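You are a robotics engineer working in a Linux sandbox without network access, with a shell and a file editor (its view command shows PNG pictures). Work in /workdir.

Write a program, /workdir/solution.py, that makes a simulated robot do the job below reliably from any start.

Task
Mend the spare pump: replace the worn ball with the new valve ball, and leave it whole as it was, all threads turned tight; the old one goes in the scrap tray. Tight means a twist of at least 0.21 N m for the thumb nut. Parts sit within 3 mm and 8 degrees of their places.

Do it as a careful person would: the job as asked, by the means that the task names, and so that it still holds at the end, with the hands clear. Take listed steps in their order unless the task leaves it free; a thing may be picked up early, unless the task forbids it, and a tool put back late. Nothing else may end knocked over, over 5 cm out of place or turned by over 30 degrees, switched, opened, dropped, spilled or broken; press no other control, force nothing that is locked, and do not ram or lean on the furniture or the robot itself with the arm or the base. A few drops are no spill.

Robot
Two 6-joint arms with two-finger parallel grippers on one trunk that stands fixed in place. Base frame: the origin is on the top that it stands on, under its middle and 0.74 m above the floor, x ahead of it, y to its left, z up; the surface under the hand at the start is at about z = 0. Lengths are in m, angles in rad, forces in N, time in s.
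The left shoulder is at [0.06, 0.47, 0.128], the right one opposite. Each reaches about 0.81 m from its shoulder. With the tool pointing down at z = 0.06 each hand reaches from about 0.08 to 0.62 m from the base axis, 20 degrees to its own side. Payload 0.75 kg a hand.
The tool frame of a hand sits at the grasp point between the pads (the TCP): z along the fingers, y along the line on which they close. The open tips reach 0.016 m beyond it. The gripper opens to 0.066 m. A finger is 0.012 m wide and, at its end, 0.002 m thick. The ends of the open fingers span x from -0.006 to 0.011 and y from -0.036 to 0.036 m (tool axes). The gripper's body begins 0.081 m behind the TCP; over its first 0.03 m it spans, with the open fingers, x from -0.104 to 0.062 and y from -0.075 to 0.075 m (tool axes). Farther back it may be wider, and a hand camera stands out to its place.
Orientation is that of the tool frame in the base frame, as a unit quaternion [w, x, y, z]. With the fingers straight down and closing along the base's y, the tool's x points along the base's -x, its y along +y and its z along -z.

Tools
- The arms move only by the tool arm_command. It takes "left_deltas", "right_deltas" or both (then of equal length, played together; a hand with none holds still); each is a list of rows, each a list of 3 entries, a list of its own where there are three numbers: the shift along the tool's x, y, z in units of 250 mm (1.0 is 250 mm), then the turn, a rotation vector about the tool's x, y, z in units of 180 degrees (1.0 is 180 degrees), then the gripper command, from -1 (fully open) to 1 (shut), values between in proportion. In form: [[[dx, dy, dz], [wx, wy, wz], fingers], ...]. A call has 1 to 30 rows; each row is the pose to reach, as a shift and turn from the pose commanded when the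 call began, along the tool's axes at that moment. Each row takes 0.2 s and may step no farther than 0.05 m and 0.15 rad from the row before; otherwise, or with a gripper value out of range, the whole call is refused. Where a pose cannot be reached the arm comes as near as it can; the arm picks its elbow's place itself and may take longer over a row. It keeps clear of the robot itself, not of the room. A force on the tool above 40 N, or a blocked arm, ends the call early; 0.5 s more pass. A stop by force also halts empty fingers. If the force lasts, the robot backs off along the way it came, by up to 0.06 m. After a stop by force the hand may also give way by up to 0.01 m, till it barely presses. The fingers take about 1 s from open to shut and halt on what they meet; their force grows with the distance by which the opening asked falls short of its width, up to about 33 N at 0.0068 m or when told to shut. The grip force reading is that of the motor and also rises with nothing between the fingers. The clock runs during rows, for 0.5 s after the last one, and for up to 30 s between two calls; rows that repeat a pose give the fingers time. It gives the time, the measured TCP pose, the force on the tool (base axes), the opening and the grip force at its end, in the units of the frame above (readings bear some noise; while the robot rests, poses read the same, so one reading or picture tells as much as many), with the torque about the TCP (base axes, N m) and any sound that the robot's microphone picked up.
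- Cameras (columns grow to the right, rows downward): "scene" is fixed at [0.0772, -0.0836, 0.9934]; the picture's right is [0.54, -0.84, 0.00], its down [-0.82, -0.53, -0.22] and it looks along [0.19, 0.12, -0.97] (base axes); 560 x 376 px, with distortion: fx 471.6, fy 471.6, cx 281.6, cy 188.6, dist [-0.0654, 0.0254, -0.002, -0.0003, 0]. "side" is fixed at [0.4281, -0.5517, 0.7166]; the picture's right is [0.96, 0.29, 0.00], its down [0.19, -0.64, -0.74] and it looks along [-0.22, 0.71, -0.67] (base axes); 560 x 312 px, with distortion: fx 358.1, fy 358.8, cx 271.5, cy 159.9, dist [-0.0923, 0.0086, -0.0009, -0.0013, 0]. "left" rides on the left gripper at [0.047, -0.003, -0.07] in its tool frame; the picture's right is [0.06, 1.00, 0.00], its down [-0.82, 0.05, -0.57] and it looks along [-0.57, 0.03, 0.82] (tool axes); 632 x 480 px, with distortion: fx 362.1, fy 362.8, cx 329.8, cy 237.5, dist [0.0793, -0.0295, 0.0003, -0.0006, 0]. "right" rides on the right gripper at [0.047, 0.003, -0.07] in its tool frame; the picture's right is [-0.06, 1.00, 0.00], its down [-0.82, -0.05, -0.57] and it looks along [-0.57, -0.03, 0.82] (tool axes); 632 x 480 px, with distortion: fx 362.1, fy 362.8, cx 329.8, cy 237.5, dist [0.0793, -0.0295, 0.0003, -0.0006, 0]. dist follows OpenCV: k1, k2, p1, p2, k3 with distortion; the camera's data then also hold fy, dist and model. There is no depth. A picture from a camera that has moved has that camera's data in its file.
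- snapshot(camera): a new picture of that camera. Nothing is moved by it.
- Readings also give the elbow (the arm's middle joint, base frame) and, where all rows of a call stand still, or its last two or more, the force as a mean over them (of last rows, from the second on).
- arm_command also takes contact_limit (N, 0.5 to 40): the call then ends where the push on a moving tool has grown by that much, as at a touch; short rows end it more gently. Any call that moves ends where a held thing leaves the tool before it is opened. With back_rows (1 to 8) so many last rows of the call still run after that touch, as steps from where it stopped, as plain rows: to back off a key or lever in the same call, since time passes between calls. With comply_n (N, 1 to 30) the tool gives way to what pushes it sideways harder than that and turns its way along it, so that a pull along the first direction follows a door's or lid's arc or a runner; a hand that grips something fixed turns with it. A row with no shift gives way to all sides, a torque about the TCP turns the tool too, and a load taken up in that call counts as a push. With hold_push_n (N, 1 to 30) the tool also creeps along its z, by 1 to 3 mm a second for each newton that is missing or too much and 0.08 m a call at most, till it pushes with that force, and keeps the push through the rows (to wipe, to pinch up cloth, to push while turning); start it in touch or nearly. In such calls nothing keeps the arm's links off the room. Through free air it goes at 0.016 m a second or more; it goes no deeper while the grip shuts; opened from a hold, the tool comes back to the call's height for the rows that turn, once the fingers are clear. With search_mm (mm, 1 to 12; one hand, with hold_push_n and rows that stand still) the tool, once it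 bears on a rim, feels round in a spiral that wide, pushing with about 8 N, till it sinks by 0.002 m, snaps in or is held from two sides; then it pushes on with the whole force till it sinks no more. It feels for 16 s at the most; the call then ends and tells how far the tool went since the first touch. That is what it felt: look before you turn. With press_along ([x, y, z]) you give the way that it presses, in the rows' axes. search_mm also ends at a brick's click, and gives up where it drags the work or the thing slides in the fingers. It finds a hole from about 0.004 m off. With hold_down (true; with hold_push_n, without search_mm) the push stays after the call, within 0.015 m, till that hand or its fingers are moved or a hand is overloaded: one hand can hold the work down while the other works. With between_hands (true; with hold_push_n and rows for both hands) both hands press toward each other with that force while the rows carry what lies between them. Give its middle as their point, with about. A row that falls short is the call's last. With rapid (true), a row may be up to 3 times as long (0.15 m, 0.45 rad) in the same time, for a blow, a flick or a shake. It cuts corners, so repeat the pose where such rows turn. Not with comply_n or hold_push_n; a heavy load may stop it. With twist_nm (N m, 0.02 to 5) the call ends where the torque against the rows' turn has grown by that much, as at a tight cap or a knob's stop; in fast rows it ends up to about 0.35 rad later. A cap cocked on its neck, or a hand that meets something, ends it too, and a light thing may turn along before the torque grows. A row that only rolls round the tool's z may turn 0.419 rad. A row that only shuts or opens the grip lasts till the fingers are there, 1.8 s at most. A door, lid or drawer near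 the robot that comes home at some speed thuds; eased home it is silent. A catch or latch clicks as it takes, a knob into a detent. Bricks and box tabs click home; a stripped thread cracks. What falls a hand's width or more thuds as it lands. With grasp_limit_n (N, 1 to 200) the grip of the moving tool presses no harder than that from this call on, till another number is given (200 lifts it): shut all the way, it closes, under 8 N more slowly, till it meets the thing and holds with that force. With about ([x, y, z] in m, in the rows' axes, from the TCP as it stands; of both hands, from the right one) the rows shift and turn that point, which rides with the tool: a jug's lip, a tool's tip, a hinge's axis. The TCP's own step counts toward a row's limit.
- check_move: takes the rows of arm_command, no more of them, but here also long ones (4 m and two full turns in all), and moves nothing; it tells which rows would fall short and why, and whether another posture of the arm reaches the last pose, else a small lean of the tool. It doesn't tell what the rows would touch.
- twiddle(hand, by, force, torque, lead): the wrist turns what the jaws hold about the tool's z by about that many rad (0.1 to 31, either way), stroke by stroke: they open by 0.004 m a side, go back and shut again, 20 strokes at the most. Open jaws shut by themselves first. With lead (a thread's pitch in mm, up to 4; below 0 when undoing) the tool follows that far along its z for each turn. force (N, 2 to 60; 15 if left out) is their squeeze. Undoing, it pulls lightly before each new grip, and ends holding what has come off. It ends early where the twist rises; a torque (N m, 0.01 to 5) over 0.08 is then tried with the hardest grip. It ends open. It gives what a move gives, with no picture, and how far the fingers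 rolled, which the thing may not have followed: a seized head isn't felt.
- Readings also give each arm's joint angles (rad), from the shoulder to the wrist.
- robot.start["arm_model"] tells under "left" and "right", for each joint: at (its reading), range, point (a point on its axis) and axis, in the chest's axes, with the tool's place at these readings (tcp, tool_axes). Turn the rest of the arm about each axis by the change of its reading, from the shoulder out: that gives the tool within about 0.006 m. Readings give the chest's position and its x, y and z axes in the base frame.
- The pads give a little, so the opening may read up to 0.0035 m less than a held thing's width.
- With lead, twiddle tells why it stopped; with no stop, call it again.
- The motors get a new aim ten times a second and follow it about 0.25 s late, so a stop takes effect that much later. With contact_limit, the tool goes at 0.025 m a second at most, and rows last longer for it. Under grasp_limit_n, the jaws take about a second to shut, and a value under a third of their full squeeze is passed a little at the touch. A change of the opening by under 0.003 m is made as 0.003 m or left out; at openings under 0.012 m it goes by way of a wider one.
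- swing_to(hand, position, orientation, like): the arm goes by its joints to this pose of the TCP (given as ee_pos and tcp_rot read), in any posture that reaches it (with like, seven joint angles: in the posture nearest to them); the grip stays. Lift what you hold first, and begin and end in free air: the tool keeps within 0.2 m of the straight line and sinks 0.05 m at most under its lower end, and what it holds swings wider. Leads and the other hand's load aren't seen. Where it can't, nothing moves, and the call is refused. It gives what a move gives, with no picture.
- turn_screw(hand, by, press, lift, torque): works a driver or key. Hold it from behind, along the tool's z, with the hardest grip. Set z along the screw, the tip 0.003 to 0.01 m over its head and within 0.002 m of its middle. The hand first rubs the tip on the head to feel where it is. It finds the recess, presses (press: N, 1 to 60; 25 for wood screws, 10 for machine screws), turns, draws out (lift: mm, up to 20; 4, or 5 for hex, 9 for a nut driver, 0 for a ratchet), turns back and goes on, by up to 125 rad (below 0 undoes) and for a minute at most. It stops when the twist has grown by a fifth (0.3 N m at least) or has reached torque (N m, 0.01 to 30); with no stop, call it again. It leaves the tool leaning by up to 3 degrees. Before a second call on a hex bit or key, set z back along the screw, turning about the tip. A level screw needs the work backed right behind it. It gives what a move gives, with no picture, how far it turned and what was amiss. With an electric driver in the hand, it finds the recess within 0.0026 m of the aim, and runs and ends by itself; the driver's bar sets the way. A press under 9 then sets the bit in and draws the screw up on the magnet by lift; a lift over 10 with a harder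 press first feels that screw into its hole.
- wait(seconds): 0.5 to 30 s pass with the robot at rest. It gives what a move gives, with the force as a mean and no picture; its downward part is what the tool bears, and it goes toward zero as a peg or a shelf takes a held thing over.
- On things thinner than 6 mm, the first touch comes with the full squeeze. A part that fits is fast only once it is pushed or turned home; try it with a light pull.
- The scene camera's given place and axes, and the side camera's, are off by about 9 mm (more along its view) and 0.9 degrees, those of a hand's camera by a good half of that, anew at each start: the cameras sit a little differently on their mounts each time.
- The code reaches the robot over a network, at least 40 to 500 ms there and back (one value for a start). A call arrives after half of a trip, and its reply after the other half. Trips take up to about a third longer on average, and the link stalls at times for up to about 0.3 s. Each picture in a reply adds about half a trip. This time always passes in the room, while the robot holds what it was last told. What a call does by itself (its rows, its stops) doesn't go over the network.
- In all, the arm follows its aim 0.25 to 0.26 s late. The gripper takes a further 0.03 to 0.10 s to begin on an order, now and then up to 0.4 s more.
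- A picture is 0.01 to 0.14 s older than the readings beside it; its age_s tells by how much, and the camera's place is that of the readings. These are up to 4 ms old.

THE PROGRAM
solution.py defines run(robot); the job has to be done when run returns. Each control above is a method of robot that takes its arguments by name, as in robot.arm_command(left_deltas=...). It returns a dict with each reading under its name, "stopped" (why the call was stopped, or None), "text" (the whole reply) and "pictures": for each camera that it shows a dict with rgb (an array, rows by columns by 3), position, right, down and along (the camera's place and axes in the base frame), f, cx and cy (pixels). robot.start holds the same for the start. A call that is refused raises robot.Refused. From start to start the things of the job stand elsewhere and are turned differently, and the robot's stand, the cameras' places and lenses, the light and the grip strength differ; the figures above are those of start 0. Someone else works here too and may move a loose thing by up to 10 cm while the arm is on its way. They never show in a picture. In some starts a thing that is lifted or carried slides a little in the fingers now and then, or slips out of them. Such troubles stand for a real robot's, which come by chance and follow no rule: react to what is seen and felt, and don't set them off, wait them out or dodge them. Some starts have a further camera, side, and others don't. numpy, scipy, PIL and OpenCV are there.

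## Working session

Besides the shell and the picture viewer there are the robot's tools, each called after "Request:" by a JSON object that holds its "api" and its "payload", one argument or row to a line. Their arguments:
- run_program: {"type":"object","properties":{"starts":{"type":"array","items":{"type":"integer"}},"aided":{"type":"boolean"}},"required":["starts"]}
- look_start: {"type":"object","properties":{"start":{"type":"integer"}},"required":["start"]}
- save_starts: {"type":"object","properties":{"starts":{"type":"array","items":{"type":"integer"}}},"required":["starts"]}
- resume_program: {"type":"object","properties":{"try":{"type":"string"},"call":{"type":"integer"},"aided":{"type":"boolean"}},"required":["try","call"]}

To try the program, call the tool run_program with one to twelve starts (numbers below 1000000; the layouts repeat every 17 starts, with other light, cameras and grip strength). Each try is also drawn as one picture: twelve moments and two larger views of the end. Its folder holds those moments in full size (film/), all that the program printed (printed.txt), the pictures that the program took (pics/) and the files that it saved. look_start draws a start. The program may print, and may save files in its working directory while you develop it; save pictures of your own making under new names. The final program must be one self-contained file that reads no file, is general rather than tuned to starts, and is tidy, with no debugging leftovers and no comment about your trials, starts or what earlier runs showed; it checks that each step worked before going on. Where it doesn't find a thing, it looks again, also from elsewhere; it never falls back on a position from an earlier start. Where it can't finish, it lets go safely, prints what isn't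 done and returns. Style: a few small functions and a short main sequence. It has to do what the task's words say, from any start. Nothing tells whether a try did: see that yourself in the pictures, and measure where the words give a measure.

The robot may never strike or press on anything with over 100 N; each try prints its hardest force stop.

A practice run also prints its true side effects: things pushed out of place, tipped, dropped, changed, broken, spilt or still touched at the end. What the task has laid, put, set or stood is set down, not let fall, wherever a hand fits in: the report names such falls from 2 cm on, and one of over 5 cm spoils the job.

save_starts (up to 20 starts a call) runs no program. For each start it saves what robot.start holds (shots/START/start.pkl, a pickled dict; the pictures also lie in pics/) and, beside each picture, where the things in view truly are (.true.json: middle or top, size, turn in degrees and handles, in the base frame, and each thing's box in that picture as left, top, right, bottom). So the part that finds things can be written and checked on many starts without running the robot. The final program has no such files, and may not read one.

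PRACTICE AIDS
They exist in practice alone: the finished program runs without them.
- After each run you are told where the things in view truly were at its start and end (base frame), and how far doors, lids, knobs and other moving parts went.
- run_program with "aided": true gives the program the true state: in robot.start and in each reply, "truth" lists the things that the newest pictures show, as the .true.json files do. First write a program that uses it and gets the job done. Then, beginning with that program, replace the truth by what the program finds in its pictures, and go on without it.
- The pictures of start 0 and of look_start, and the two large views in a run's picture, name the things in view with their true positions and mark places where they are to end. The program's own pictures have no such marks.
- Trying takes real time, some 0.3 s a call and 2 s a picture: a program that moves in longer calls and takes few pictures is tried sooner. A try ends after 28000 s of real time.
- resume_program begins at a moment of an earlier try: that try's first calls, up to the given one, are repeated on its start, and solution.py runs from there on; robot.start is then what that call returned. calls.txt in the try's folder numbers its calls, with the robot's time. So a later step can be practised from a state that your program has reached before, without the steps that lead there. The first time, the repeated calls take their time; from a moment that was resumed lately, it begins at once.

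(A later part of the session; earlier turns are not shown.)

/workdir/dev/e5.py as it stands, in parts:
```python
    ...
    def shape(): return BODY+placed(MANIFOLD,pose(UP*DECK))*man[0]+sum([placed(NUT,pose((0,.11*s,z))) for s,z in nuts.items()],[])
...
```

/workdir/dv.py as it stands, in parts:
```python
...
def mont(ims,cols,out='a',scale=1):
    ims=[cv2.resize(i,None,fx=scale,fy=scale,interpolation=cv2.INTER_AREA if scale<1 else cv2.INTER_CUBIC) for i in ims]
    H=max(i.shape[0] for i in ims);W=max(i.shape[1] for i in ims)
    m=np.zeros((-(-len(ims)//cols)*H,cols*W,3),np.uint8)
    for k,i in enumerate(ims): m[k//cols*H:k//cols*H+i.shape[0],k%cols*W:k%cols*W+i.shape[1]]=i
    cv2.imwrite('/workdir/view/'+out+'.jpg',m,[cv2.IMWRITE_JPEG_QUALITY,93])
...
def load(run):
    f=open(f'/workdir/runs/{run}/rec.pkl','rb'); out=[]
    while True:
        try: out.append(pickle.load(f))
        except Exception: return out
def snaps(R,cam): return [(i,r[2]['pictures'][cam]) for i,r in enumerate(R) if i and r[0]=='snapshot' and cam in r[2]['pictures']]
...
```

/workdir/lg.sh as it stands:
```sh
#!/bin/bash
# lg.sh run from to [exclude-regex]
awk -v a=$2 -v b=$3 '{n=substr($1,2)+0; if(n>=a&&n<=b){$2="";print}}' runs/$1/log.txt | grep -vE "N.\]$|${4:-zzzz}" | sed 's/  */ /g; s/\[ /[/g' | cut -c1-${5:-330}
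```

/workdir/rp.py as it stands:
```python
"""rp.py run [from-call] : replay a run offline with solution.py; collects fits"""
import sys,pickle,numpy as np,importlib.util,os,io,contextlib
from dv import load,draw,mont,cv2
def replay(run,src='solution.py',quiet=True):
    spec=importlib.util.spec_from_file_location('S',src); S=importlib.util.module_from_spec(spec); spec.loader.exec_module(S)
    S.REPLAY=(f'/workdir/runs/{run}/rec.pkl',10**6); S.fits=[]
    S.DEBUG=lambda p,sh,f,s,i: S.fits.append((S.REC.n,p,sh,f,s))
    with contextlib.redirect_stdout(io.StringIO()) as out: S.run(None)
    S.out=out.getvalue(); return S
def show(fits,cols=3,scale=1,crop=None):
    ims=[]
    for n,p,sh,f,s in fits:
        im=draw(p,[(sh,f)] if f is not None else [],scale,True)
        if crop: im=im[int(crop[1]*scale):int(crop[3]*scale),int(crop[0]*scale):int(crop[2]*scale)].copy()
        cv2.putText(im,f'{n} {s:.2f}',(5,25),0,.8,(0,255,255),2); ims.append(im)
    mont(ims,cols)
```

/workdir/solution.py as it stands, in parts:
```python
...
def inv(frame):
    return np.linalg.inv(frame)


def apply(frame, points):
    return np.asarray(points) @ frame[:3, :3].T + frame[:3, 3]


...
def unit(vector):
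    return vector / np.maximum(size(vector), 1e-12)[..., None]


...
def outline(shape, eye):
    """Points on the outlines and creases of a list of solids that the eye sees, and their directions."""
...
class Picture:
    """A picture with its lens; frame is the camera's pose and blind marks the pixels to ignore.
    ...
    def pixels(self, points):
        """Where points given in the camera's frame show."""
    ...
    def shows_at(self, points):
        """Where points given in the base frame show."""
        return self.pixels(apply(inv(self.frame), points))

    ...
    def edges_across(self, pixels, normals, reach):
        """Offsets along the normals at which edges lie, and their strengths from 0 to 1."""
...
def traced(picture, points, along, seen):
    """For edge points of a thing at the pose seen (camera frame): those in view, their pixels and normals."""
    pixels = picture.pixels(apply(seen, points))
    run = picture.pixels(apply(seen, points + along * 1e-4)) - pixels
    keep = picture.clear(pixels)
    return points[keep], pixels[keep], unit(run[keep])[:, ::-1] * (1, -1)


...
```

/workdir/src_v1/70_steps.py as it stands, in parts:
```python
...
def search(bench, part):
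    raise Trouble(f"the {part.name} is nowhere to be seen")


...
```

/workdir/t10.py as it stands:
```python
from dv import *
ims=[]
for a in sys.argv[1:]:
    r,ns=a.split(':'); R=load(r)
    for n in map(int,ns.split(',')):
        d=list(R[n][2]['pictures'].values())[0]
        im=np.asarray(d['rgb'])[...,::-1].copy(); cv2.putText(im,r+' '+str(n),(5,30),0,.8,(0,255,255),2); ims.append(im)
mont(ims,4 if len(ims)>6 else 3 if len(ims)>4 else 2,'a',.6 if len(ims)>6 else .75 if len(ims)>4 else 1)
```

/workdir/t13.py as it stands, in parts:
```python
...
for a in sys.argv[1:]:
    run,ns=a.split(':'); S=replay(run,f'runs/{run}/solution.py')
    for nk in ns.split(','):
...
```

```bash
cd /workdir; ./sm.sh runs/014*
```

```text
== runs/014_start114
low fits [] F 19 #170 lower tight [0.37, 0.43, 0.47] stuck #358manifold #360manifold #394left #396left
== runs/014_start115
low fits [] F 20 #71 lower  tight [0.37, 0.38, 0.43] stuck
== runs/014_start116
#372 MISHAP the manifold does not go into its place
low fits [] F 21 #251 lower tight [0.38, 0.41, 0.46] stuck #367manifold #369manifold #371manifold #372manifold
== runs/014_start117
#160 arm_command ['stopped in row 1 (right hand): the held thing left the tool; the commanded pose is now the measured one']
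#160 MISHAP the manifold slipped out of the fingers
#165 recognised manifold 0.68
#165 found manifold NOT SEEN
#167 recognised manifold 0.68
#167 found manifold NOT SEEN
#169 recognised manifold 0.68
#169 found manifold NOT SEEN
#171 recognised manifold 0.68
#171 found manifold NOT SEEN
#174 recognised manifold 0.68
#174 found manifold NOT SEEN
#176 recognised manifold 0.68
#176 found manifold NOT SEEN
#179 recognised manifold 0.68
#179 found manifold NOT SEEN
#181 recognised manifold 0.68
#181 found manifold NOT SEEN
#184 recognised manifold 0.68
#184 found manifold NOT SEEN
#187 recognised manifold 0.68
#187 found manifold NOT SEEN
#189 recognised manifold 0.68
#189 found manifold NOT SEEN
#190 arm_command ['the left upper arm leant on something, up to 34 N', 'hardest press of base, trunk or arm so far: 32 N', 'stops so far: 1', 'stopped in row 4 (left hand): the arm was blocked (upper arm on something outside); the commanded pose is now the mea
#190 MISHAP the left arm was stopped: stopped in row 4 (left hand): the arm was blocked (upper arm on something outside); the comm
#191 arm_command ['the left upper arm leant on something, up to 35 N', 'hardest press of base, trunk or arm so far: 32 N', 'stops so far: 2', 'stopped in row 4 (left hand): the arm was blocked (upper arm on something outside); the commanded pose is now the mea
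#191 MISHAP the left arm was stopped: stopped in row 4 (left hand): the arm was blocked (upper arm on something outside); the comm
#192 arm_command ['the left upper arm leant on something, up to 28 N', 'hardest press of base, trunk or arm so far: 32 N', 'stops so far: 3', 'stopped in row 4 (left hand): the arm was blocked (upper arm on something outside); the commanded pose is now the mea
#192 MISHAP the left arm was stopped: stopped in row 4 (left hand): the arm was blocked (upper arm on something outside); the comm
#193 arm_command ['the left upper arm leant on something, up to 23 N', 'hardest press of base, trunk or arm so far: 32 N', 'stops so far: 4', 'stopped in row 5 (left hand): the arm was blocked; the commanded pose is now the measured one']
#193 MISHAP the left arm was stopped: stopped in row 5 (left hand): the arm was blocked; the commanded pose is now the measured on
#194 arm_command ['the left upper arm leant on something, up to 10 N', 'hardest press of base, trunk or arm so far: 32 N', 'stops so far: 4']
#195 swing_to ['hardest press of base, trunk or arm so far: 32 N', 'stops so far: 4']
#197 arm_command ['hardest press of base, trunk or arm so far: 32 N', 'stops so far: 4']
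#198 recognised manifold 0.68
#198 found manifold NOT SEEN
#199 arm_command ['hardest press of base, trunk or arm so far: 32 N', 'stops so far: 4']
#200 recognised manifold 0.68
#200 found manifold NOT SEEN
#201 arm_command ['hardest press of base, trunk or arm so far: 32 N', 'stops so far: 4']
#202 recognised manifold 0.68
#202 found manifold NOT SEEN
#203 arm_command ['hardest press of base, trunk or arm so far: 32 N', 'stops so far: 4']
#204 recognised manifold 0.68
#204 found manifold NOT SEEN
#205 arm_command ['hardest press of base, trunk or arm so far: 32 N', 'stops so far: 4']
#206 arm_command ['hardest press of base, trunk or arm so far: 32 N', 'stops so far: 4']
#207 recognised manifold 0.68
#207 found manifold NOT SEEN
#208 arm_command ['hardest press of base, trunk or arm so far: 32 N', 'stops so far: 4']
#209 recognised manifold 0.68
#209 found manifold NOT SEEN
#210 arm_command ['hardest press of base, trunk or arm so far: 32 N', 'stops so far: 4']
#211 arm_command ['hardest press of base, trunk or arm so far: 32 N', 'stops so far: 4']
#212 recognised manifold 0.68
#212 found manifold NOT SEEN
#213 arm_command ['hardest press of base, trunk or arm so far: 32 N', 'stops so far: 4']
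#214 recognised manifold 0.68
#214 found manifold NOT SEEN
#215 arm_command ['hardest press of base, trunk or arm so far: 32 N', 'stops so far: 4']
#216 arm_command ['hardest press of base, trunk or arm so far: 32 N', 'stops so far: 4']
#217 recognised manifold 0.68
#217 found manifold NOT SEEN
#218 arm_command ['hardest press of base, trunk or arm so far: 32 N', 'stops so far: 4']
#219 arm_command ['hardest press of base, trunk or arm so far: 32 N', 'stops so far: 4']
#220 recognised manifold 0.68
#220 found manifold NOT SEEN
#221 arm_command ['hardest press of base, trunk or arm so far: 32 N', 'stops so far: 4']
#222 recognised manifold 0.68
#222 found manifold NOT SEEN
#223 arm_command ['the left upper arm leant on something, up to 37 N', 'hardest press of base, trunk or arm so far: 36 N', 'stops so far: 5', 'stopped in row 4 (left hand): the arm was blocked; the commanded pose is now the measured one']
#223 MISHAP the left arm was stopped: stopped in row 4 (left hand): the arm was blocked; the commanded pose is now the measured on
#224 arm_command ['the left upper arm leant on something, up to 37 N', 'hardest press of base, trunk or arm so far: 36 N', 'stops so far: 6', 'stopped in row 4 (left hand): the arm was blocked (upper arm on something outside); the commanded pose is now the mea
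#224 MISHAP the left arm was stopped: stopped in row 4 (left hand): the arm was blocked (upper arm on something outside); the comm
#225 arm_command ['the left upper arm leant on something, up to 33 N', 'hardest press of base, trunk or arm so far: 36 N', 'stops so far: 7', 'stopped in row 4 (left hand): the arm was blocked; the commanded pose is now the measured one']
#225 MISHAP the left arm was stopped: stopped in row 4 (left hand): the arm was blocked; the commanded pose is now the measured on
#226 arm_command ['the left upper arm leant on something, up to 26 N', 'hardest press of base, trunk or arm so far: 36 N', 'stops so far: 8', 'stopped in row 4 (left hand): the arm was blocked; the commanded pose is now the measured one']
low fits [('#169', 7, 0.46), ('#171', 7, 0.57), ('#174', 7, 0.44), ('#176', 7, 0.58), ('#189', 7, 0.42), ('#202', 7, 0.51), ('#204', 7, 0.54), ('#207', 7, 0.48)] F 17 #116 lift  tight [] stuck
== runs/014_start118
#77 arm_command ['the left upper arm leant on something, up to 35 N', 'hardest press of base, trunk or arm so far: 34 N', 'stops so far: 1', 'stopped in row 9 (left hand): the arm was blocked; the commanded pose is now the measured one']
#77 MISHAP the left arm was stopped: stopped in row 9 (left hand): the arm was blocked; the commanded pose is now the measured one
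#78 arm_command ['the left upper arm leant on something, up to 35 N', 'hardest press of base, trunk or arm so far: 34 N', 'stops so far: 2', 'stopped in row 4 (left hand): the arm was blocked (upper arm on something outside); the commanded pose is now the meas
#78 MISHAP the left arm was stopped: stopped in row 4 (left hand): the arm was blocked (upper arm on something outside); the comma
#79 arm_command ['the left upper arm leant on something, up to 36 N', 'hardest press of base, trunk or arm so far: 36 N', 'stops so far: 3', 'stopped in row 4 (left hand): the arm was blocked (upper arm on something outside); the commanded pose is now the meas
#79 MISHAP the left arm was stopped: stopped in row 4 (left hand): the arm was blocked (upper arm on something outside); the comma
#80 arm_command ['the left upper arm leant on something, up to 38 N', 'hardest press of base, trunk or arm so far: 36 N', 'stops so far: 4', 'stopped in row 4 (left hand): the arm was blocked; the commanded pose is now the measured one']
#80 MISHAP the left arm was stopped: stopped in row 4 (left hand): the arm was blocked; the commanded pose is now the measured one
#81 arm_command ['the left upper arm leant on something, up to 36 N', 'hardest press of base, trunk or arm so far: 36 N', 'stops so far: 5', 'stopped in row 4 (left hand): the arm was blocked (upper arm on something outside); the commanded pose is now the meas
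#81 MISHAP the left arm was stopped: stopped in row 4 (left hand): the arm was blocked (upper arm on something outside); the comma
#82 arm_command ['the left upper arm leant on something, up to 32 N', 'hardest press of base, trunk or arm so far: 36 N', 'stops so far: 6', 'stopped in row 4 (left hand): the arm was blocked (upper arm on something outside); the commanded pose is now the meas
#82 MISHAP the left arm was stopped: stopped in row 4 (left hand): the arm was blocked (upper arm on something outside); the comma
#83 arm_command ['the left upper arm leant on something, up to 31 N', 'hardest press of base, trunk or arm so far: 36 N', 'stops so far: 7', 'stopped in row 4 (left hand): the arm was blocked (upper arm on something outside); the commanded pose is now the meas
#83 MISHAP the left arm was stopped: stopped in row 4 (left hand): the arm was blocked (upper arm on something outside); the comma
#84 arm_command ['the left upper arm leant on something, up to 32 N', 'hardest press of base, trunk or arm so far: 36 N', 'stops so far: 7']
#85 swing_to ['hardest press of base, trunk or arm so far: 36 N', 'stops so far: 7']
#86 arm_command ['the left upper arm leant on something, up to 65 N', 'hardest press of base, trunk or arm so far: 60 N', 'stops so far: 8', 'stopped in row 8 (left hand): the arm was blocked (upper arm on something outside); the commanded pose is now the meas
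#86 MISHAP the left arm was stopped: stopped in row 8 (left hand): the arm was blocked (upper arm on something outside); the comma
#87 arm_command ['the left upper arm leant on something, up to 19 N', 'hardest press of base, trunk or arm so far: 60 N', 'stops so far: 8']
#88 swing_to ['hardest press of base, trunk or arm so far: 60 N', 'stops so far: 8']
low fits [] F 16 #72 lower  tight [] stuck
== runs/014_start119
#160 hold 0.3,0.7,6.6 -0.8,0.2,-1.0 
low fits [] F 20 #138 lower tight [0.38, 0.4, 0.44] stuck
== runs/014_start120
low fits [] F 20 #119 lift  tight [0.39, 0.38, 0.43] stuck #283new
== runs/014_start121
#78 arm_command ['the left upper arm leant on something, up to 34 N', 'hardest press of base, trunk or arm so far: 34 N', 'stops so far: 1', 'stopped in row 8 (left hand): the arm was blocked; the commanded pose is now the measured one']
#78 MISHAP the left arm was stopped: stopped in row 8 (left hand): the arm was blocked; the commanded pose is now the measured one
#79 arm_command ['the left upper arm leant on something, up to 40 N', 'hardest press of base, trunk or arm so far: 34 N', 'stops so far: 2', 'stopped in row 3 (left hand): the arm was blocked (upper arm on something outside); the commanded pose is now the meas
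#79 MISHAP the left arm was stopped: stopped in row 3 (left hand): the arm was blocked (upper arm on something outside); the comma
#80 arm_command ['the left upper arm leant on something, up to 36 N', 'hardest press of base, trunk or arm so far: 34 N', 'stops so far: 3', 'stopped in row 4 (left hand): the arm was blocked (upper arm on something outside); the commanded pose is now the meas
#80 MISHAP the left arm was stopped: stopped in row 4 (left hand): the arm was blocked (upper arm on something outside); the comma
#81 arm_command ['the left upper arm leant on something, up to 33 N', 'hardest press of base, trunk or arm so far: 34 N', 'stops so far: 4', 'stopped in row 4 (left hand): the arm was blocked; the commanded pose is now the measured one']
#81 MISHAP the left arm was stopped: stopped in row 4 (left hand): the arm was blocked; the commanded pose is now the measured one
#82 arm_command ['the left upper arm leant on something, up to 28 N', 'hardest press of base, trunk or arm so far: 34 N', 'stops so far: 5', 'stopped in row 5 (left hand): the arm was blocked (upper arm on something outside); the commanded pose is now the meas
#82 MISHAP the left arm was stopped: stopped in row 5 (left hand): the arm was blocked (upper arm on something outside); the comma
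#83 arm_command ['the left upper arm leant on something, up to 33 N', 'hardest press of base, trunk or arm so far: 34 N', 'stops so far: 5']
#84 swing_to ['hardest press of base, trunk or arm so far: 34 N', 'stops so far: 5']
#85 arm_command ['the left upper arm leant on something, up to 67 N', 'hardest press of base, trunk or arm so far: 66 N', 'stops so far: 6', 'stopped in row 9 (left hand): the arm was blocked (upper arm on something outside); the commanded pose is now the meas
#85 MISHAP the left arm was stopped: stopped in row 9 (left hand): the arm was blocked (upper arm on something outside); the comma
#86 arm_command ['the left upper arm leant on something, up to 25 N', 'hardest press of base, trunk or arm so far: 66 N', 'stops so far: 6']
#87 swing_to ['hardest press of base, trunk or arm so far: 66 N', 'stops so far: 6']
#88 arm_command ['the left upper arm leant on something, up to 106 N', 'hardest press of base, trunk or arm so far: 97 N', 'stops so far: 7', 'stopped in row 6 (left hand): the arm was blocked (upper arm on something outside); the commanded pose is now the mea
#88 MISHAP the left arm was stopped: stopped in row 6 (left hand): the arm was blocked (upper arm on something outside); the comma
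#89 arm_command ['the left upper arm leant on something, up to 27 N', 'hardest press of base, trunk or arm so far: 97 N', 'stops so far: 7']
#90 swing_to ['hardest press of base, trunk or arm so far: 97 N', 'stops so far: 7']
#91 arm_command ['the left upper arm leant on something, up to 101 N', 'hardest press of base, trunk or arm so far: 97 N', 'stops so far: 8', 'stopped in row 6 (left hand): the arm was blocked (upper arm on something outside); the commanded pose is now the mea
#91 MISHAP the left arm was stopped: stopped in row 6 (left hand): the arm was blocked (upper arm on something outside); the comma
#92 arm_command ['the left upper arm leant on something, up to 24 N', 'hardest press of base, trunk or arm so far: 97 N', 'stops so far: 8']
#93 swing_to ['hardest press of base, trunk or arm so far: 97 N', 'stops so far: 8']
low fits [] F 16 #51 lift 0 tight [] stuck
== runs/014_start122
low fits [] F 17 #49 lift 0 tight [0.37, 0.48, 0.43] stuck
== runs/014_start123
low fits [] F 18 #114 lift  tight [0.38, 0.38, 0.39] stuck
== runs/014_start124
low fits [] F 15 #403 lower tight [0.42, 0.39, 0.38] stuck
== runs/014_start126
#380 arm_command ['heard: thud', 'stopped in row 7 (left hand): the held thing left the tool; the commanded pose is now the measured one']
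#380 MISHAP the left nut slipped out of the fingers
#384 arm_command ['the left upper arm leant on something, up to 46 N', 'hardest press of base, trunk or arm so far: 42 N', 'stops so far: 1', 'stopped in row 7 (left hand): the arm was blocked (upper arm on something outside); the commanded pose is now the mea
#384 MISHAP the left arm was stopped: stopped in row 7 (left hand): the arm was blocked (upper arm on something outside); the comm
#385 arm_command ['the left upper arm leant on something, up to 12 N', 'hardest press of base, trunk or arm so far: 42 N', 'stops so far: 1']
#386 swing_to ['hardest press of base, trunk or arm so far: 42 N', 'stops so far: 1']
#388 arm_command ['the left upper arm leant on something, up to 49 N', 'hardest press of base, trunk or arm so far: 45 N', 'stops so far: 2', 'stopped in row 7 (left hand): the arm was blocked (upper arm on something outside); the commanded pose is now the mea
#388 MISHAP the left arm was stopped: stopped in row 7 (left hand): the arm was blocked (upper arm on something outside); the comm
#389 arm_command ['the left upper arm leant on something, up to 23 N', 'hardest press of base, trunk or arm so far: 45 N', 'stops so far: 2']
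#390 swing_to ['hardest press of base, trunk or arm so far: 45 N', 'stops so far: 2']
#392 arm_command ['the left upper arm leant on something, up to 46 N', 'hardest press of base, trunk or arm so far: 45 N', 'stops so far: 3', 'stopped in row 7 (left hand): the arm was blocked (upper arm on something outside); the commanded pose is now the mea
#392 MISHAP the left arm was stopped: stopped in row 7 (left hand): the arm was blocked (upper arm on something outside); the comm
#393 arm_command ['the left upper arm leant on something, up to 11 N', 'hardest press of base, trunk or arm so far: 45 N', 'stops so far: 3']
#394 swing_to ['hardest press of base, trunk or arm so far: 45 N', 'stops so far: 3']
#396 arm_command ['the left upper arm leant on something, up to 69 N', 'hardest press of base, trunk or arm so far: 68 N', 'stops so far: 4', 'stopped in row 7 (left hand): the arm was blocked (upper arm on something outside); the commanded pose is now the mea
#396 MISHAP the left arm was stopped: stopped in row 7 (left hand): the arm was blocked (upper arm on something outside); the comm
#397 arm_command ['the left upper arm leant on something, up to 18 N', 'hardest press of base, trunk or arm so far: 68 N', 'stops so far: 4']
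#398 swing_to ['hardest press of base, trunk or arm so far: 68 N', 'stops so far: 4']
#400 arm_command ['the left upper arm leant on something, up to 49 N', 'hardest press of base, trunk or arm so far: 68 N', 'stops so far: 5', 'stopped in row 7 (left hand): the arm was blocked (upper arm on something outside); the commanded pose is now the mea
#400 MISHAP the left arm was stopped: stopped in row 7 (left hand): the arm was blocked (upper arm on something outside); the comm
#401 arm_command ['the left upper arm leant on something, up to 18 N', 'hardest press of base, trunk or arm so far: 68 N', 'stops so far: 5']
#402 swing_to ['hardest press of base, trunk or arm so far: 68 N', 'stops so far: 5']
#404 arm_command ['the left upper arm leant on something, up to 53 N', 'hardest press of base, trunk or arm so far: 68 N', 'stops so far: 6', 'stopped in row 7 (left hand): the arm was blocked (upper arm on something outside); the commanded pose is now the mea
#404 MISHAP the left arm was stopped: stopped in row 7 (left hand): the arm was blocked (upper arm on something outside); the comm
#405 arm_command ['the left upper arm leant on something, up to 12 N', 'hardest press of base, trunk or arm so far: 68 N', 'stops so far: 6']
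#406 swing_to ['hardest press of base, trunk or arm so far: 68 N', 'stops so far: 6']
#408 arm_command ['the left upper arm leant on something, up to 49 N', 'hardest press of base, trunk or arm so far: 68 N', 'stops so far: 7', 'stopped in row 7 (left hand): the arm was blocked (upper arm on something outside); the commanded pose is now the mea
#408 MISHAP the left arm was stopped: stopped in row 7 (left hand): the arm was blocked (upper arm on something outside); the comm
#409 arm_command ['the left upper arm leant on something, up to 17 N', 'hardest press of base, trunk or arm so far: 68 N', 'stops so far: 7']
#410 swing_to ['hardest press of base, trunk or arm so far: 68 N', 'stops so far: 7']
low fits [] F 18 #117 lift  tight [] stuck
```

```bash
cd /workdir && python3 - <<'E'
from dv import *
for r,ns in (('014_start118',(75,76,77,78,84,85,86)),('014_start121',(77,78,85,88)),('014_start126',(383,384,388,396)),('014_start117',(188,190,223))):
    R=load(r)
    for n in ns:
        name,kw,x=R[n]
        if 'left_ee_pos' in x: print(r,n,name,x['left_joint angles'],x['left_ee_pos'],x['left_elbow'],x['left_tcp_rot'])
E
./lg.sh 014_start118 55 77 'fit|settle|lower|lift' 200
```

```text
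014_start118 75 arm_command [1.562, -0.15, 0.0, 2.278, -0.002, 1.065, 0.056] [0.0625, 0.2117, 0.0752] [0.0601, 0.456, 0.434] [-0.017, 0.684, 0.729, 0.019]
014_start118 77 arm_command [1.393, -0.384, 0.0, 1.962, -0.007, 1.639, 0.101] [0.1018, 0.2463, 0.2272] [0.05, 0.5271, 0.4279] [-0.025, 0.601, 0.799, 0.027]
014_start118 78 arm_command [1.363, -0.382, 0.0, 1.963, -0.007, 1.646, 0.108] [0.1078, 0.2491, 0.2264] [0.048, 0.5261, 0.429] [-0.029, 0.587, 0.809, 0.031]
014_start118 84 arm_command [0.211, -0.424, 0.0, 1.841, 0.021, 1.735, 0.26] [0.2795, 0.4186, 0.2722] [-0.007, 0.4849, 0.4259] [-0.007, -0.023, 1.0, -0.009]
014_start118 85 swing_to [0.211, -0.422, 0.0, 1.852, 0.002, 1.724, 0.218] [0.281, 0.4224, 0.2688] [-0.0071, 0.4838, 0.4261] [-0.005, -0.003, 1.0, 0.001]
014_start118 86 arm_command [0.532, -0.506, 0.0, 1.965, 0.003, 1.719, -0.028] [0.2297, 0.369, 0.2528] [-0.0199, 0.5169, 0.4191] [-0.018, 0.276, 0.961, 0.003]
014_start121 78 arm_command [1.316, -0.393, 0.0, 1.974, 0.038, 1.613, 0.168] [0.1106, 0.2457, 0.2252] [0.0449, 0.5279, 0.4281] [-0.033, 0.542, 0.839, 0.004]
014_start121 85 arm_command [0.55, -0.501, 0.0, 1.965, 0.012, 1.716, -0.087] [0.2282, 0.3638, 0.2521] [-0.0179, 0.5179, 0.42] [-0.019, 0.314, 0.949, -0.002]
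014_start121 88 arm_command [0.555, -0.499, 0.0, 1.967, 0.007, 1.714, 0.609] [0.2284, 0.3641, 0.2512] [-0.0181, 0.518, 0.4202] [-0.019, -0.027, 0.999, 0.008]
014_start126 384 arm_command [0.548, -0.51, 0.0, 1.96, 0.002, 1.717, 0.175] [0.2292, 0.3664, 0.2554] [-0.0209, 0.5189, 0.4191] [-0.012, 0.186, 0.983, 0.003]
014_start126 388 arm_command [0.555, -0.506, 0.0, 1.953, 0.003, 1.719, 0.178] [0.229, 0.3642, 0.2566] [-0.019, 0.5191, 0.4191] [-0.012, 0.187, 0.982, 0.002]
014_start126 396 arm_command [0.548, -0.511, 0.0, 1.955, 0.002, 1.721, 0.169] [0.2294, 0.3663, 0.2574] [-0.0209, 0.519, 0.419] [-0.01, 0.187, 0.982, 0.003]
014_start117 188 arm_command [1.541, -0.559, 0.0, 2.103, 0.017, 1.627, 0.023] [0.062, 0.2844, 0.2222] [0.0569, 0.5782, 0.414] [-0.016, 0.688, 0.725, 0.004]
014_start117 190 arm_command [1.457, -0.567, 0.0, 2.107, 0.016, 1.656, 0.04] [0.0768, 0.2928, 0.223] [0.047, 0.58, 0.4131] [-0.025, 0.651, 0.759, 0.012]
014_start117 223 arm_command [1.489, -0.569, 0.0, 2.108, 0.01, 1.651, 0.059] [0.0725, 0.292, 0.2227] [0.051, 0.5809, 0.4129] [-0.021, 0.655, 0.755, 0.013]
#57 stroke l z130.3 lag -1,0,-12 f 1,-3,-1 tq 0.0 w 26.2
#58 grip l z130.4 lag -1,0,-12 f -0,-2,-0 tq -0.02 w 26.2
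#61 free manifold [('right', array([0.325, -0.47 ]), -45, np.float64(0.005))]
#61 free left nut [('left', array([0.065, 0.21 ]), 0, np.float64(0.032))]
#62 hold 0.0,0.1,0.6 0.3,-1.0,-0.0 [0.0068 0.008 -0.9999 -0.0003 -0.0002 0.025 ]
#62 free manifold [('right', array([0.325, -0.47 ]), -45, np.float64(0.005))]
#62 free left nut [('left', array([0.065, 0.21 ]), 0, np.float64(0.032))]
#62 plan left nut left 2.5 [0. -0. -1.]
#65 hold -0.3,-0.0,0.3 0.1,-0.4,-0.0 [0.0139 0.009 -0.9999 -0.0007 -0.0002 0.0253]
#74 open l z23.9 lag -1,1,-0 f -1,0,1 tq 0.0 w 41.3
#76 spot left nut [-122.1 245.9 -0.8] tilt [-0.1 0.3] yaw -179.8 true [-122. 249. 12.] 0
#77 arm_command ['the left upper arm leant on something, up to 35 N', 'hardest press of base, trunk or arm so far: 34 N', 'stops so far: 1', 'stopped in row 9 (left hand): the arm was blocked; the com
#77 MISHAP the left arm was stopped: stopped in row 9 (left hand): the arm was blocked; the commanded pose is now the measured one
```

View /workdir/runs/014_start118/film.png

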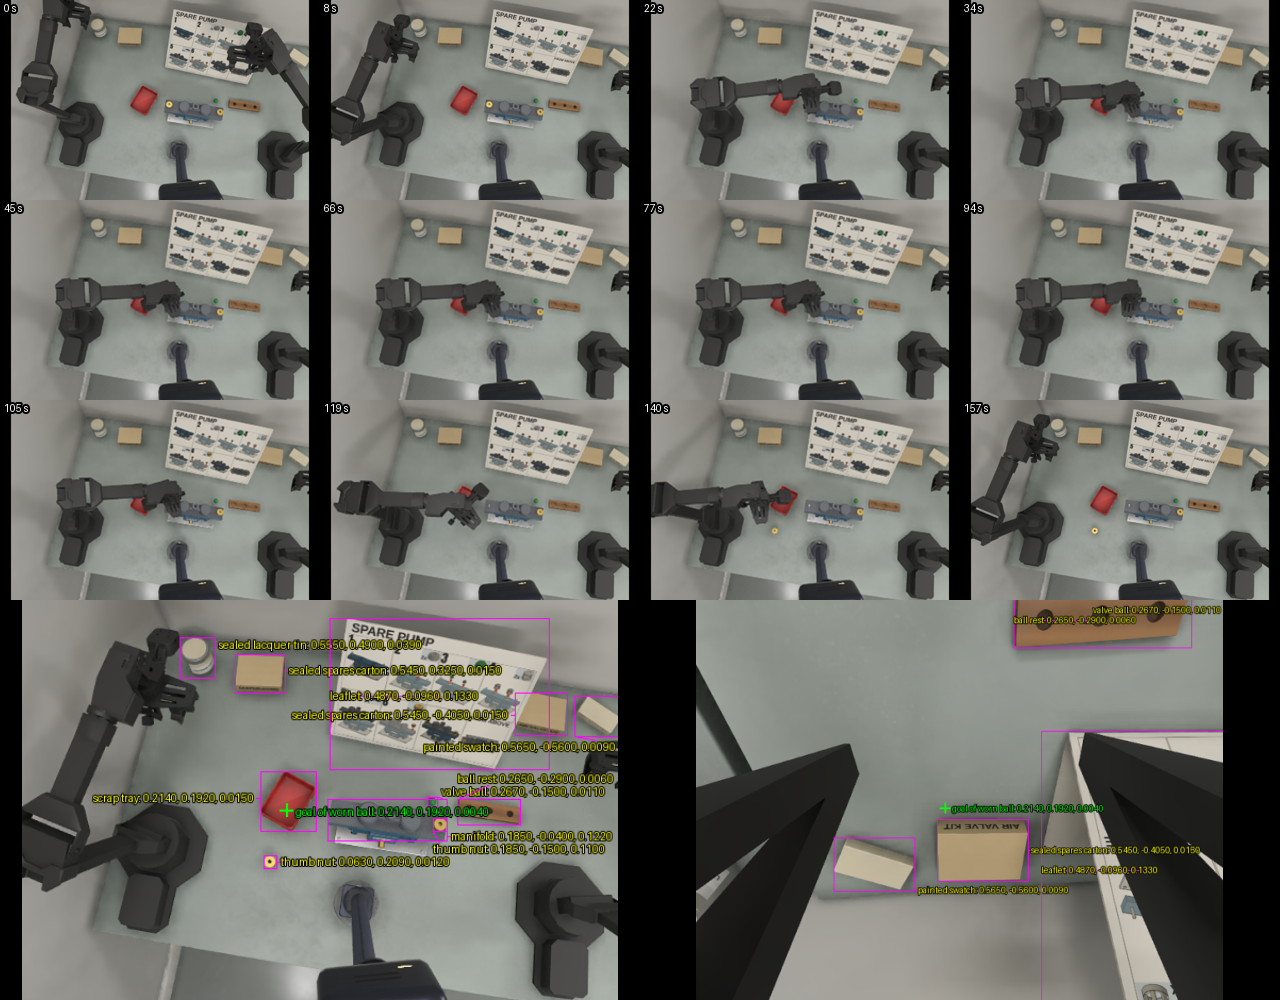

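```bash
cd /workdir && cat > t14.py <<'E'
from dv import *
import solution as S
ims=[]
for r in ('014_start117','014_start118','014_start124'):
    R=load(r); c=[t for t in R[0]['truth'] if t['name']=='manifold'][0]['centre']
    for cam in ('scene','side'):
        if cam not in R[0]['pictures']: continue
        d=snaps(R,'scene')[0][1] if cam=='scene' else R[0]['pictures'][cam]
        p=S.Picture(d); im=np.zeros((376,560,3),np.uint8); a=np.uint8(p.rgb[...,::-1])[:376,:560]; im[:a.shape[0],:a.shape[1]]=a; im=cv2.resize(im,None,fx=1.3,fy=1.3)
        for a,b in (((-.4,.6),(.45,.6)),((.45,.6),(.45,-.8)),((.45,-.8),(-.4,-.8))):
            for q in p.shows_at(np.linspace((*a,0),(*b,0),40)+(c[0],c[1],0)): cv2.circle(im,tuple(np.int32(q*1.3).tolist()),1,(0,0,255),-1)
        ims.append(im)
mont(ims[:4],2,'a',1)
E
python3 t14.py; sed -i "s/elif w\[2\] in('arm_command','swing_to') and not re.search(\"torque grew|N.\\\\\\\\\]\$\",l)/XXX/" sm.sh; grep -n "torque grew" sm.sh
```

```text
(no output)
```

View /workdir/view/a.jpg

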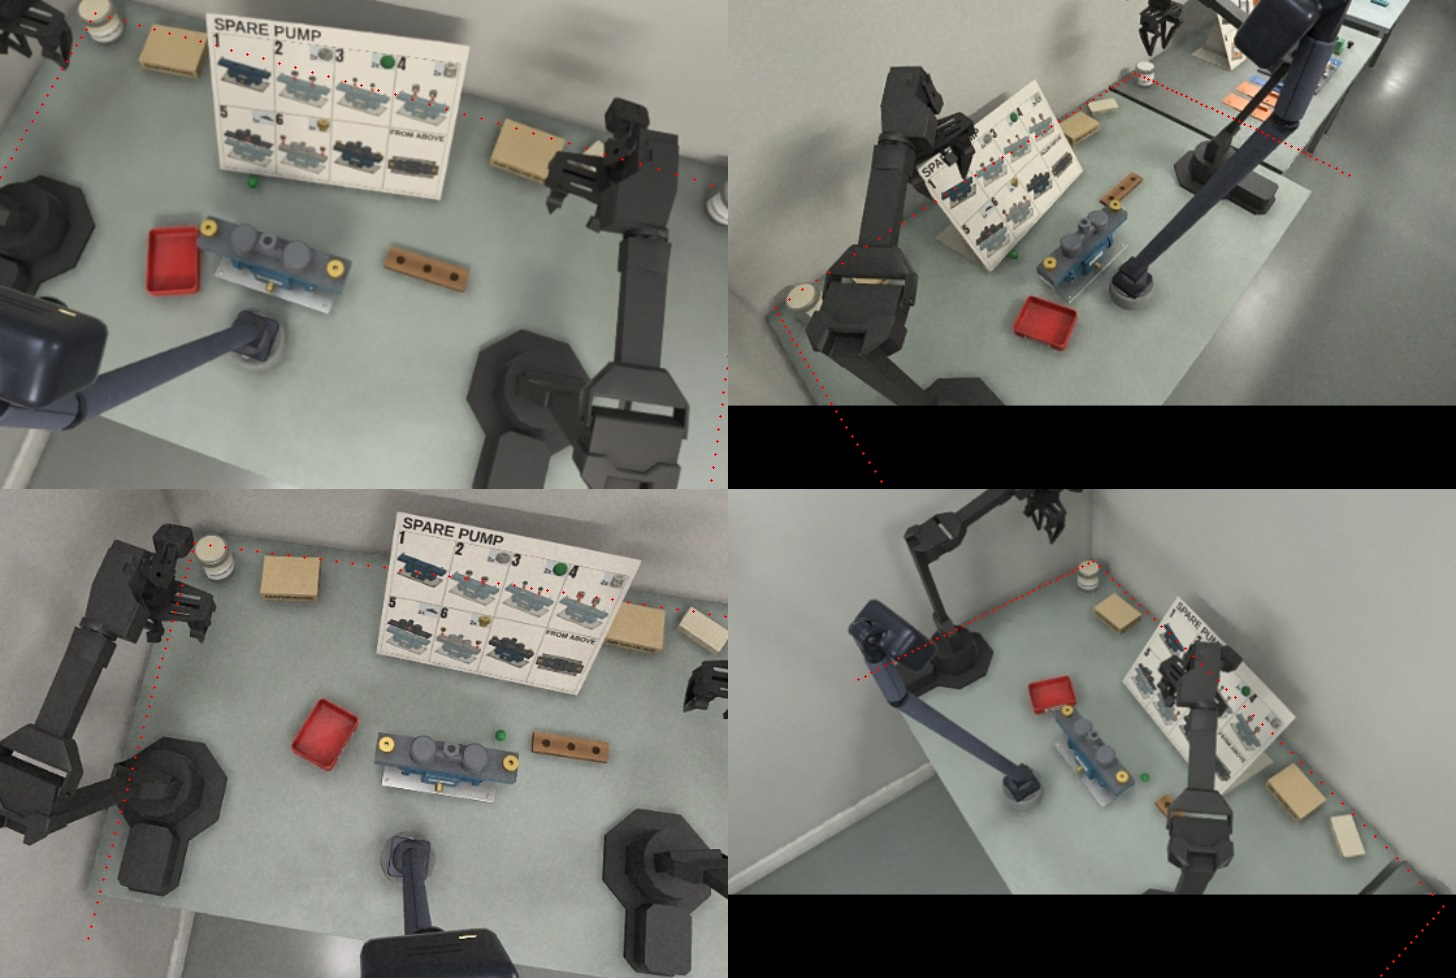

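```bash
cd /workdir && cat > sm.sh <<'E'
#!/bin/bash
# summary of runs (at most 9 lines each)
for r in "$@"; do python3 - $r <<'P'
import re,sys,numpy as np
L=open(sys.argv[1]+'/log.txt').read().split('\n'); fits=[];stuck=[];tight=[];mf=(0,'');out=[];miss=0
for l in L:
    w=l.split()
    if len(w)<3: continue
    t=re.sub(r'\s+',' ',w[0]+' '+' '.join(w[2:])).replace('[ ','[')
    m=re.search(r' f (-?\d+),(-?\d+),(-?\d+)',l)
    if m: mf=max(mf,(round(np.linalg.norm(list(map(int,m.groups())))),t[:110]))
    if w[2]=='fit': fits.append((w[0],int(w[3]),float(w[4])))
    elif w[2]=='hold':
        d=np.array(w[3].split(','),float); a=np.array(w[4].split(','),float)
        if np.linalg.norm(d)>4.5 or np.linalg.norm(a)>4: out.append(t.split('[')[0])
    elif w[2]=='found' and 'NOT' in l: miss+=1
    elif w[2] in('MISHAP','found','Traceback','DROP'): out.append(t[:110])
    elif w[2]=='stuck': stuck.append(w[0]+w[3])
    elif w[2]=='tight':
        x=np.array(re.findall(r'-?\d\.\d*',l.split('tight')[1]),float); tight.append(float(x.max()))
    elif w[2]=='red' and not float(w[4])>.9: out.append(t)
    elif w[2] in('arm_command','swing_to'):
        x=[a for a in eval(l[l.index('['):]) if not re.search('torque grew|so far|since the first touch|it sank|left the tool',a)]
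        x=[a for a in x if 'leant' in a or not a.endswith(' N')]
        if x: out.append((w[0]+' '+'; '.join(x))[:130])
best={}
for n,k,s in fits: best[n,k]=max(best.get((n,k),0),s)
print('==',sys.argv[1][5:],'low',*[f'{n}/{k}:{s}' for (n,k),s in best.items() if s<.66][:6],'F',mf[0],'tight',*tight,'stuck',*stuck,'misses',miss)
for o in out[:9]: print('  ',o)
P
done
E
./sm.sh runs/014_start11[46]; ./lg.sh 014_start117 150 166 'fit' 160;  ./lg.sh 014_start116 350 400 'fit|lower' 160
```

```text
== 014_start114 low F 19 tight 0.37 0.43 0.47 stuck #358manifold #360manifold #394left #396left misses 0
== 014_start116 low F 21 tight 0.38 0.41 0.46 stuck #367manifold #369manifold #371manifold #372manifold misses 0
   #372 MISHAP the manifold does not go into its place
#150 settle 0.7,-0.6,2.2 0.9,-0.0,-0.3 r z151.7 lag 1,1,-19 f 1,7,1 tq -0.03 w 44.3
#151 settle 0.8,-0.7,2.5 0.8,-0.0,-0.3 r z151.4 lag -0,1,-21 f 1,6,1 tq -0.02 w 44.3
#152 settle 0.9,-0.6,1.7 0.7,-0.0,0.0 r z152.2 lag -1,2,-22 f -0,5,1 tq 0.03 w 44.3
#153 settle 0.4,-0.3,1.4 0.7,-0.0,0.1 r z152.5 lag -1,2,-24 f 0,2,-1 tq 0.02 w 44.3
#154 grip r z153.5 lag -1,1,-23 f 1,8,1 tq 0.0 w 29.5
#154 lift 0.0,0.0,0.0 0.0,0.0,0.0 r z153.5 lag -1,1,-23 f 1,8,1 tq 0.0 w 29.5
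#155 lift 0.0,1.0,-0.7 0.1,-0.1,-0.0 r z154.2 lag -0,1,-26 f 0,1,-5 tq 0.0 w 29.5
#156 lift -0.7,1.0,-4.9 0.1,0.1,-0.0 r z158.4 lag 0,-0,-26 f -0,-1,-5 tq -0.02 w 29.5
#157 lift -0.6,0.4,-13.1 -0.0,0.1,0.1 r z166.6 lag 0,-0,-24 f -0,-2,-5 tq 0.01 w 29.5
#158 lift -0.2,0.4,-19.8 0.1,0.1,0.2 r z173.3 lag 0,-1,-25 f 1,-2,-5 tq -0.04 w 29.5
#159 lift -0.3,-1.5,-31.1 -0.4,0.2,0.3 r z184.6 lag 1,0,-20 f 0,-3,-2 tq -0.02 w 31.0
#160 arm_command ['stopped in row 1 (right hand): the held thing left the tool; the commanded pose is now the measured one']
#160 MISHAP the manifold slipped out of the fingers
#162 free manifold [('right', array([0.31 , -0.375]), 0, np.float64(-0.0))]
#165 recognised manifold 0.68
#165 found manifold NOT SEEN
#360 hold 0.0,-0.0,-0.0 0.0,0.0,-0.0 [0.0022 -0.0042 -1. -0.0001 0.0002 0.0652]
#360 err right 1.0,5.3,0.5 1.2,-1.5,-2.3
#360 held manifold [-1.5 -0.4 131.2] tilt [0.2 0.1] yaw -0.3 true [1. 0. 165.] 1
#367 hold 0.0,-0.2,-0.1 0.2,0.0,0.0 [0.0013 -0.0006 -1. -0.0001 0. 0.0651]
#367 stuck manifold [0.5 1.1 114.2] tilt [-0.2 -0.2] yaw 0.1 true [2. 2. 148.] 0
#368 arm_command ['the right tool went since the first touch: [-0.0049, 0.0003, -0.0077]', 'stopped in row 5 (right hand): it sank and bears again, or is held f
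#369 hold -0.3,-3.4,-1.0 3.6,-0.3,0.2 [0.0062 0.0623 -0.998 -0.0004 -0.0034 0.0641]
#369 stuck manifold [-3.7 -1.9 107.5] tilt [-0.7 3.3] yaw -0.5 true [-2. 1. 141.] 4
#370 arm_command ['the right tool went since the first touch: [0.0026, 0.0004, -0.0131]', 'stopped in row 5 (right hand): it sank and bears again, or is held fr
#371 hold 0.7,0.1,-1.0 -0.1,0.7,0.1 [-0.0063 0.0613 -0.9981 0.0003 -0.0033 0.0631]
#371 stuck manifold [-2. -0.2 94.5] tilt [0.2 2.6] yaw -0.1 true [0. 2. 128.] 3
#372 hold -0.0,0.0,0.0 -0.0,0.0,0.0 [-0.0064 0.0612 -0.9981 0.0003 -0.0033 0.0631]
#372 stuck manifold [-1.9 -0.2 94.5] tilt [0.2 2.6] yaw -0.1 true [0. 2. 128.] 3
#372 MISHAP the manifold does not go into its place
#375 hold -0.1,-0.0,0.0 0.0,0.0,-0.0 [-0.0065 0.0614 -0.9981 0.0003 -0.0033 0.0632]
#375 plan manifold right 6.9 [4. -0. -74.]
#378 hold -0.0,0.0,-0.1 -0.0,0.0,0.0 [-0.0069 0.0609 -0.9981 0.0002 -0.0033 0.0631]
#378 err right 2.9,2.2,0.6 1.9,-1.2,-2.1
#384 hold 0.0,0.0,0.0 -0.0,0.0,0.0 [-0.0076 0.0606 -0.9981 0.0003 -0.0033 0.0631]
#384 err right 2.4,2.9,0.8 1.9,-1.3,-2.4
#384 held manifold [-2.3 -0.6 142.5] tilt [-0. -0.1] yaw -0.5 true [-3. 0. 176.] 0
#395 hold 0.0,0.0,-0.0 -0.0,-0.0,-0.0 [-0.0075 0.0601 -0.9982 0.0003 -0.0032 0.0631]
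#395 err right 2.2,3.3,0.7 1.8,-1.3,-2.5
#395 held manifold [-1.5 0. 131.7] tilt [0. -0.3] yaw 0.2 true [-2. 0. 166.] 0
```

```bash
cd /workdir && grep -E "^#16[57] " runs/014_start117/log.txt | cut -d' ' -f1,3- | tr '\n' ';'; cat > t15.py <<'E'
from rp import *
import collections
res=collections.defaultdict(list)
for run in sys.argv[1:]:
    S=replay(run,f'runs/{run}/solution.py')
    for n,p,sh,seen,share in S.fits:
        if seen is None or share<.72 or len(sh)<7 or p.rgb.shape[1]!=632: continue
        c=sh[0].corners; ex=S.unit(c[0]-c[1]); ey=S.unit(c[0]-c[3]); ez=S.unit(c[4]-c[0]); F=np.eye(4); F[:3,:3]=np.c_[ex,ey,ez]; F[:3,3]=c[4:].mean(0)-ez*(.088 if len(sh)>7 else .010)
        pts,px,nr=S.traced(p,*S.outline(sh,S.inv(seen)[:3,3]),seen); off,stg=p.edges_across(px,nr,4); b=(stg/(1+(off/3)**2)).argmax(1); i=np.arange(len(b)); o=off[i,b]; ok=stg[i,b]>.2
        loc=S.apply(S.inv(F),pts)*1000
        per=np.sum((p.pixels(S.apply(seen,pts+ex*.001))-px)*nr,1)
        for x,z in ((-27,88),(27,88),(-27,72),(-27,98),(27,98),(-27,10),(27,10),(-27,0),(27,0),(-51.2,4),(51.2,4)):
            m=ok&(abs(loc[:,0]-x)<.05)&(abs(loc[:,2]-z)<.05)&(abs(per)>.5)
            if m.sum()>10: res['man' if len(sh)==7 else 'open' if len(sh)<14 else 'shut',x,z].append(np.median(o[m]/per[m]))
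for k,v in sorted(res.items()): print(k,len(v),np.round([np.median(v),np.std(v)],2))
E
python3 t15.py 014_start116 014_start114 013_start113 013_start112
```

```text
#165 recognised manifold 0.68;#165 found manifold NOT SEEN;#167 recognised manifold 0.68;#167 found manifold NOT SEEN;('man', -27, 0) 64 [0.04 0.11]
('man', -27, 10) 23 [0.43 0.17]
('man', 27, 10) 64 [-0.12  0.12]
('open', -51.2, 4) 52 [0.   0.14]
('open', -27, 72) 26 [0.01 0.03]
('open', -27, 88) 45 [0.01 0.08]
('open', 27, 88) 56 [-0.01  0.05]
('open', 51.2, 4) 10 [-0.01  0.41]
('shut', -51.2, 4) 82 [-0.01  0.22]
('shut', -27, 72) 16 [0.01 0.06]
('shut', -27, 88) 14 [0.04 0.14]
('shut', -27, 98) 33 [0.1  0.32]
('shut', 27, 98) 54 [-0.07  0.18]
('shut', 51.2, 4) 19 [0.02 0.4 ]
```

```bash
cd /workdir && python3 t10.py 014_start117:165,167,169,171,174,176
```

```text
(no output)
```

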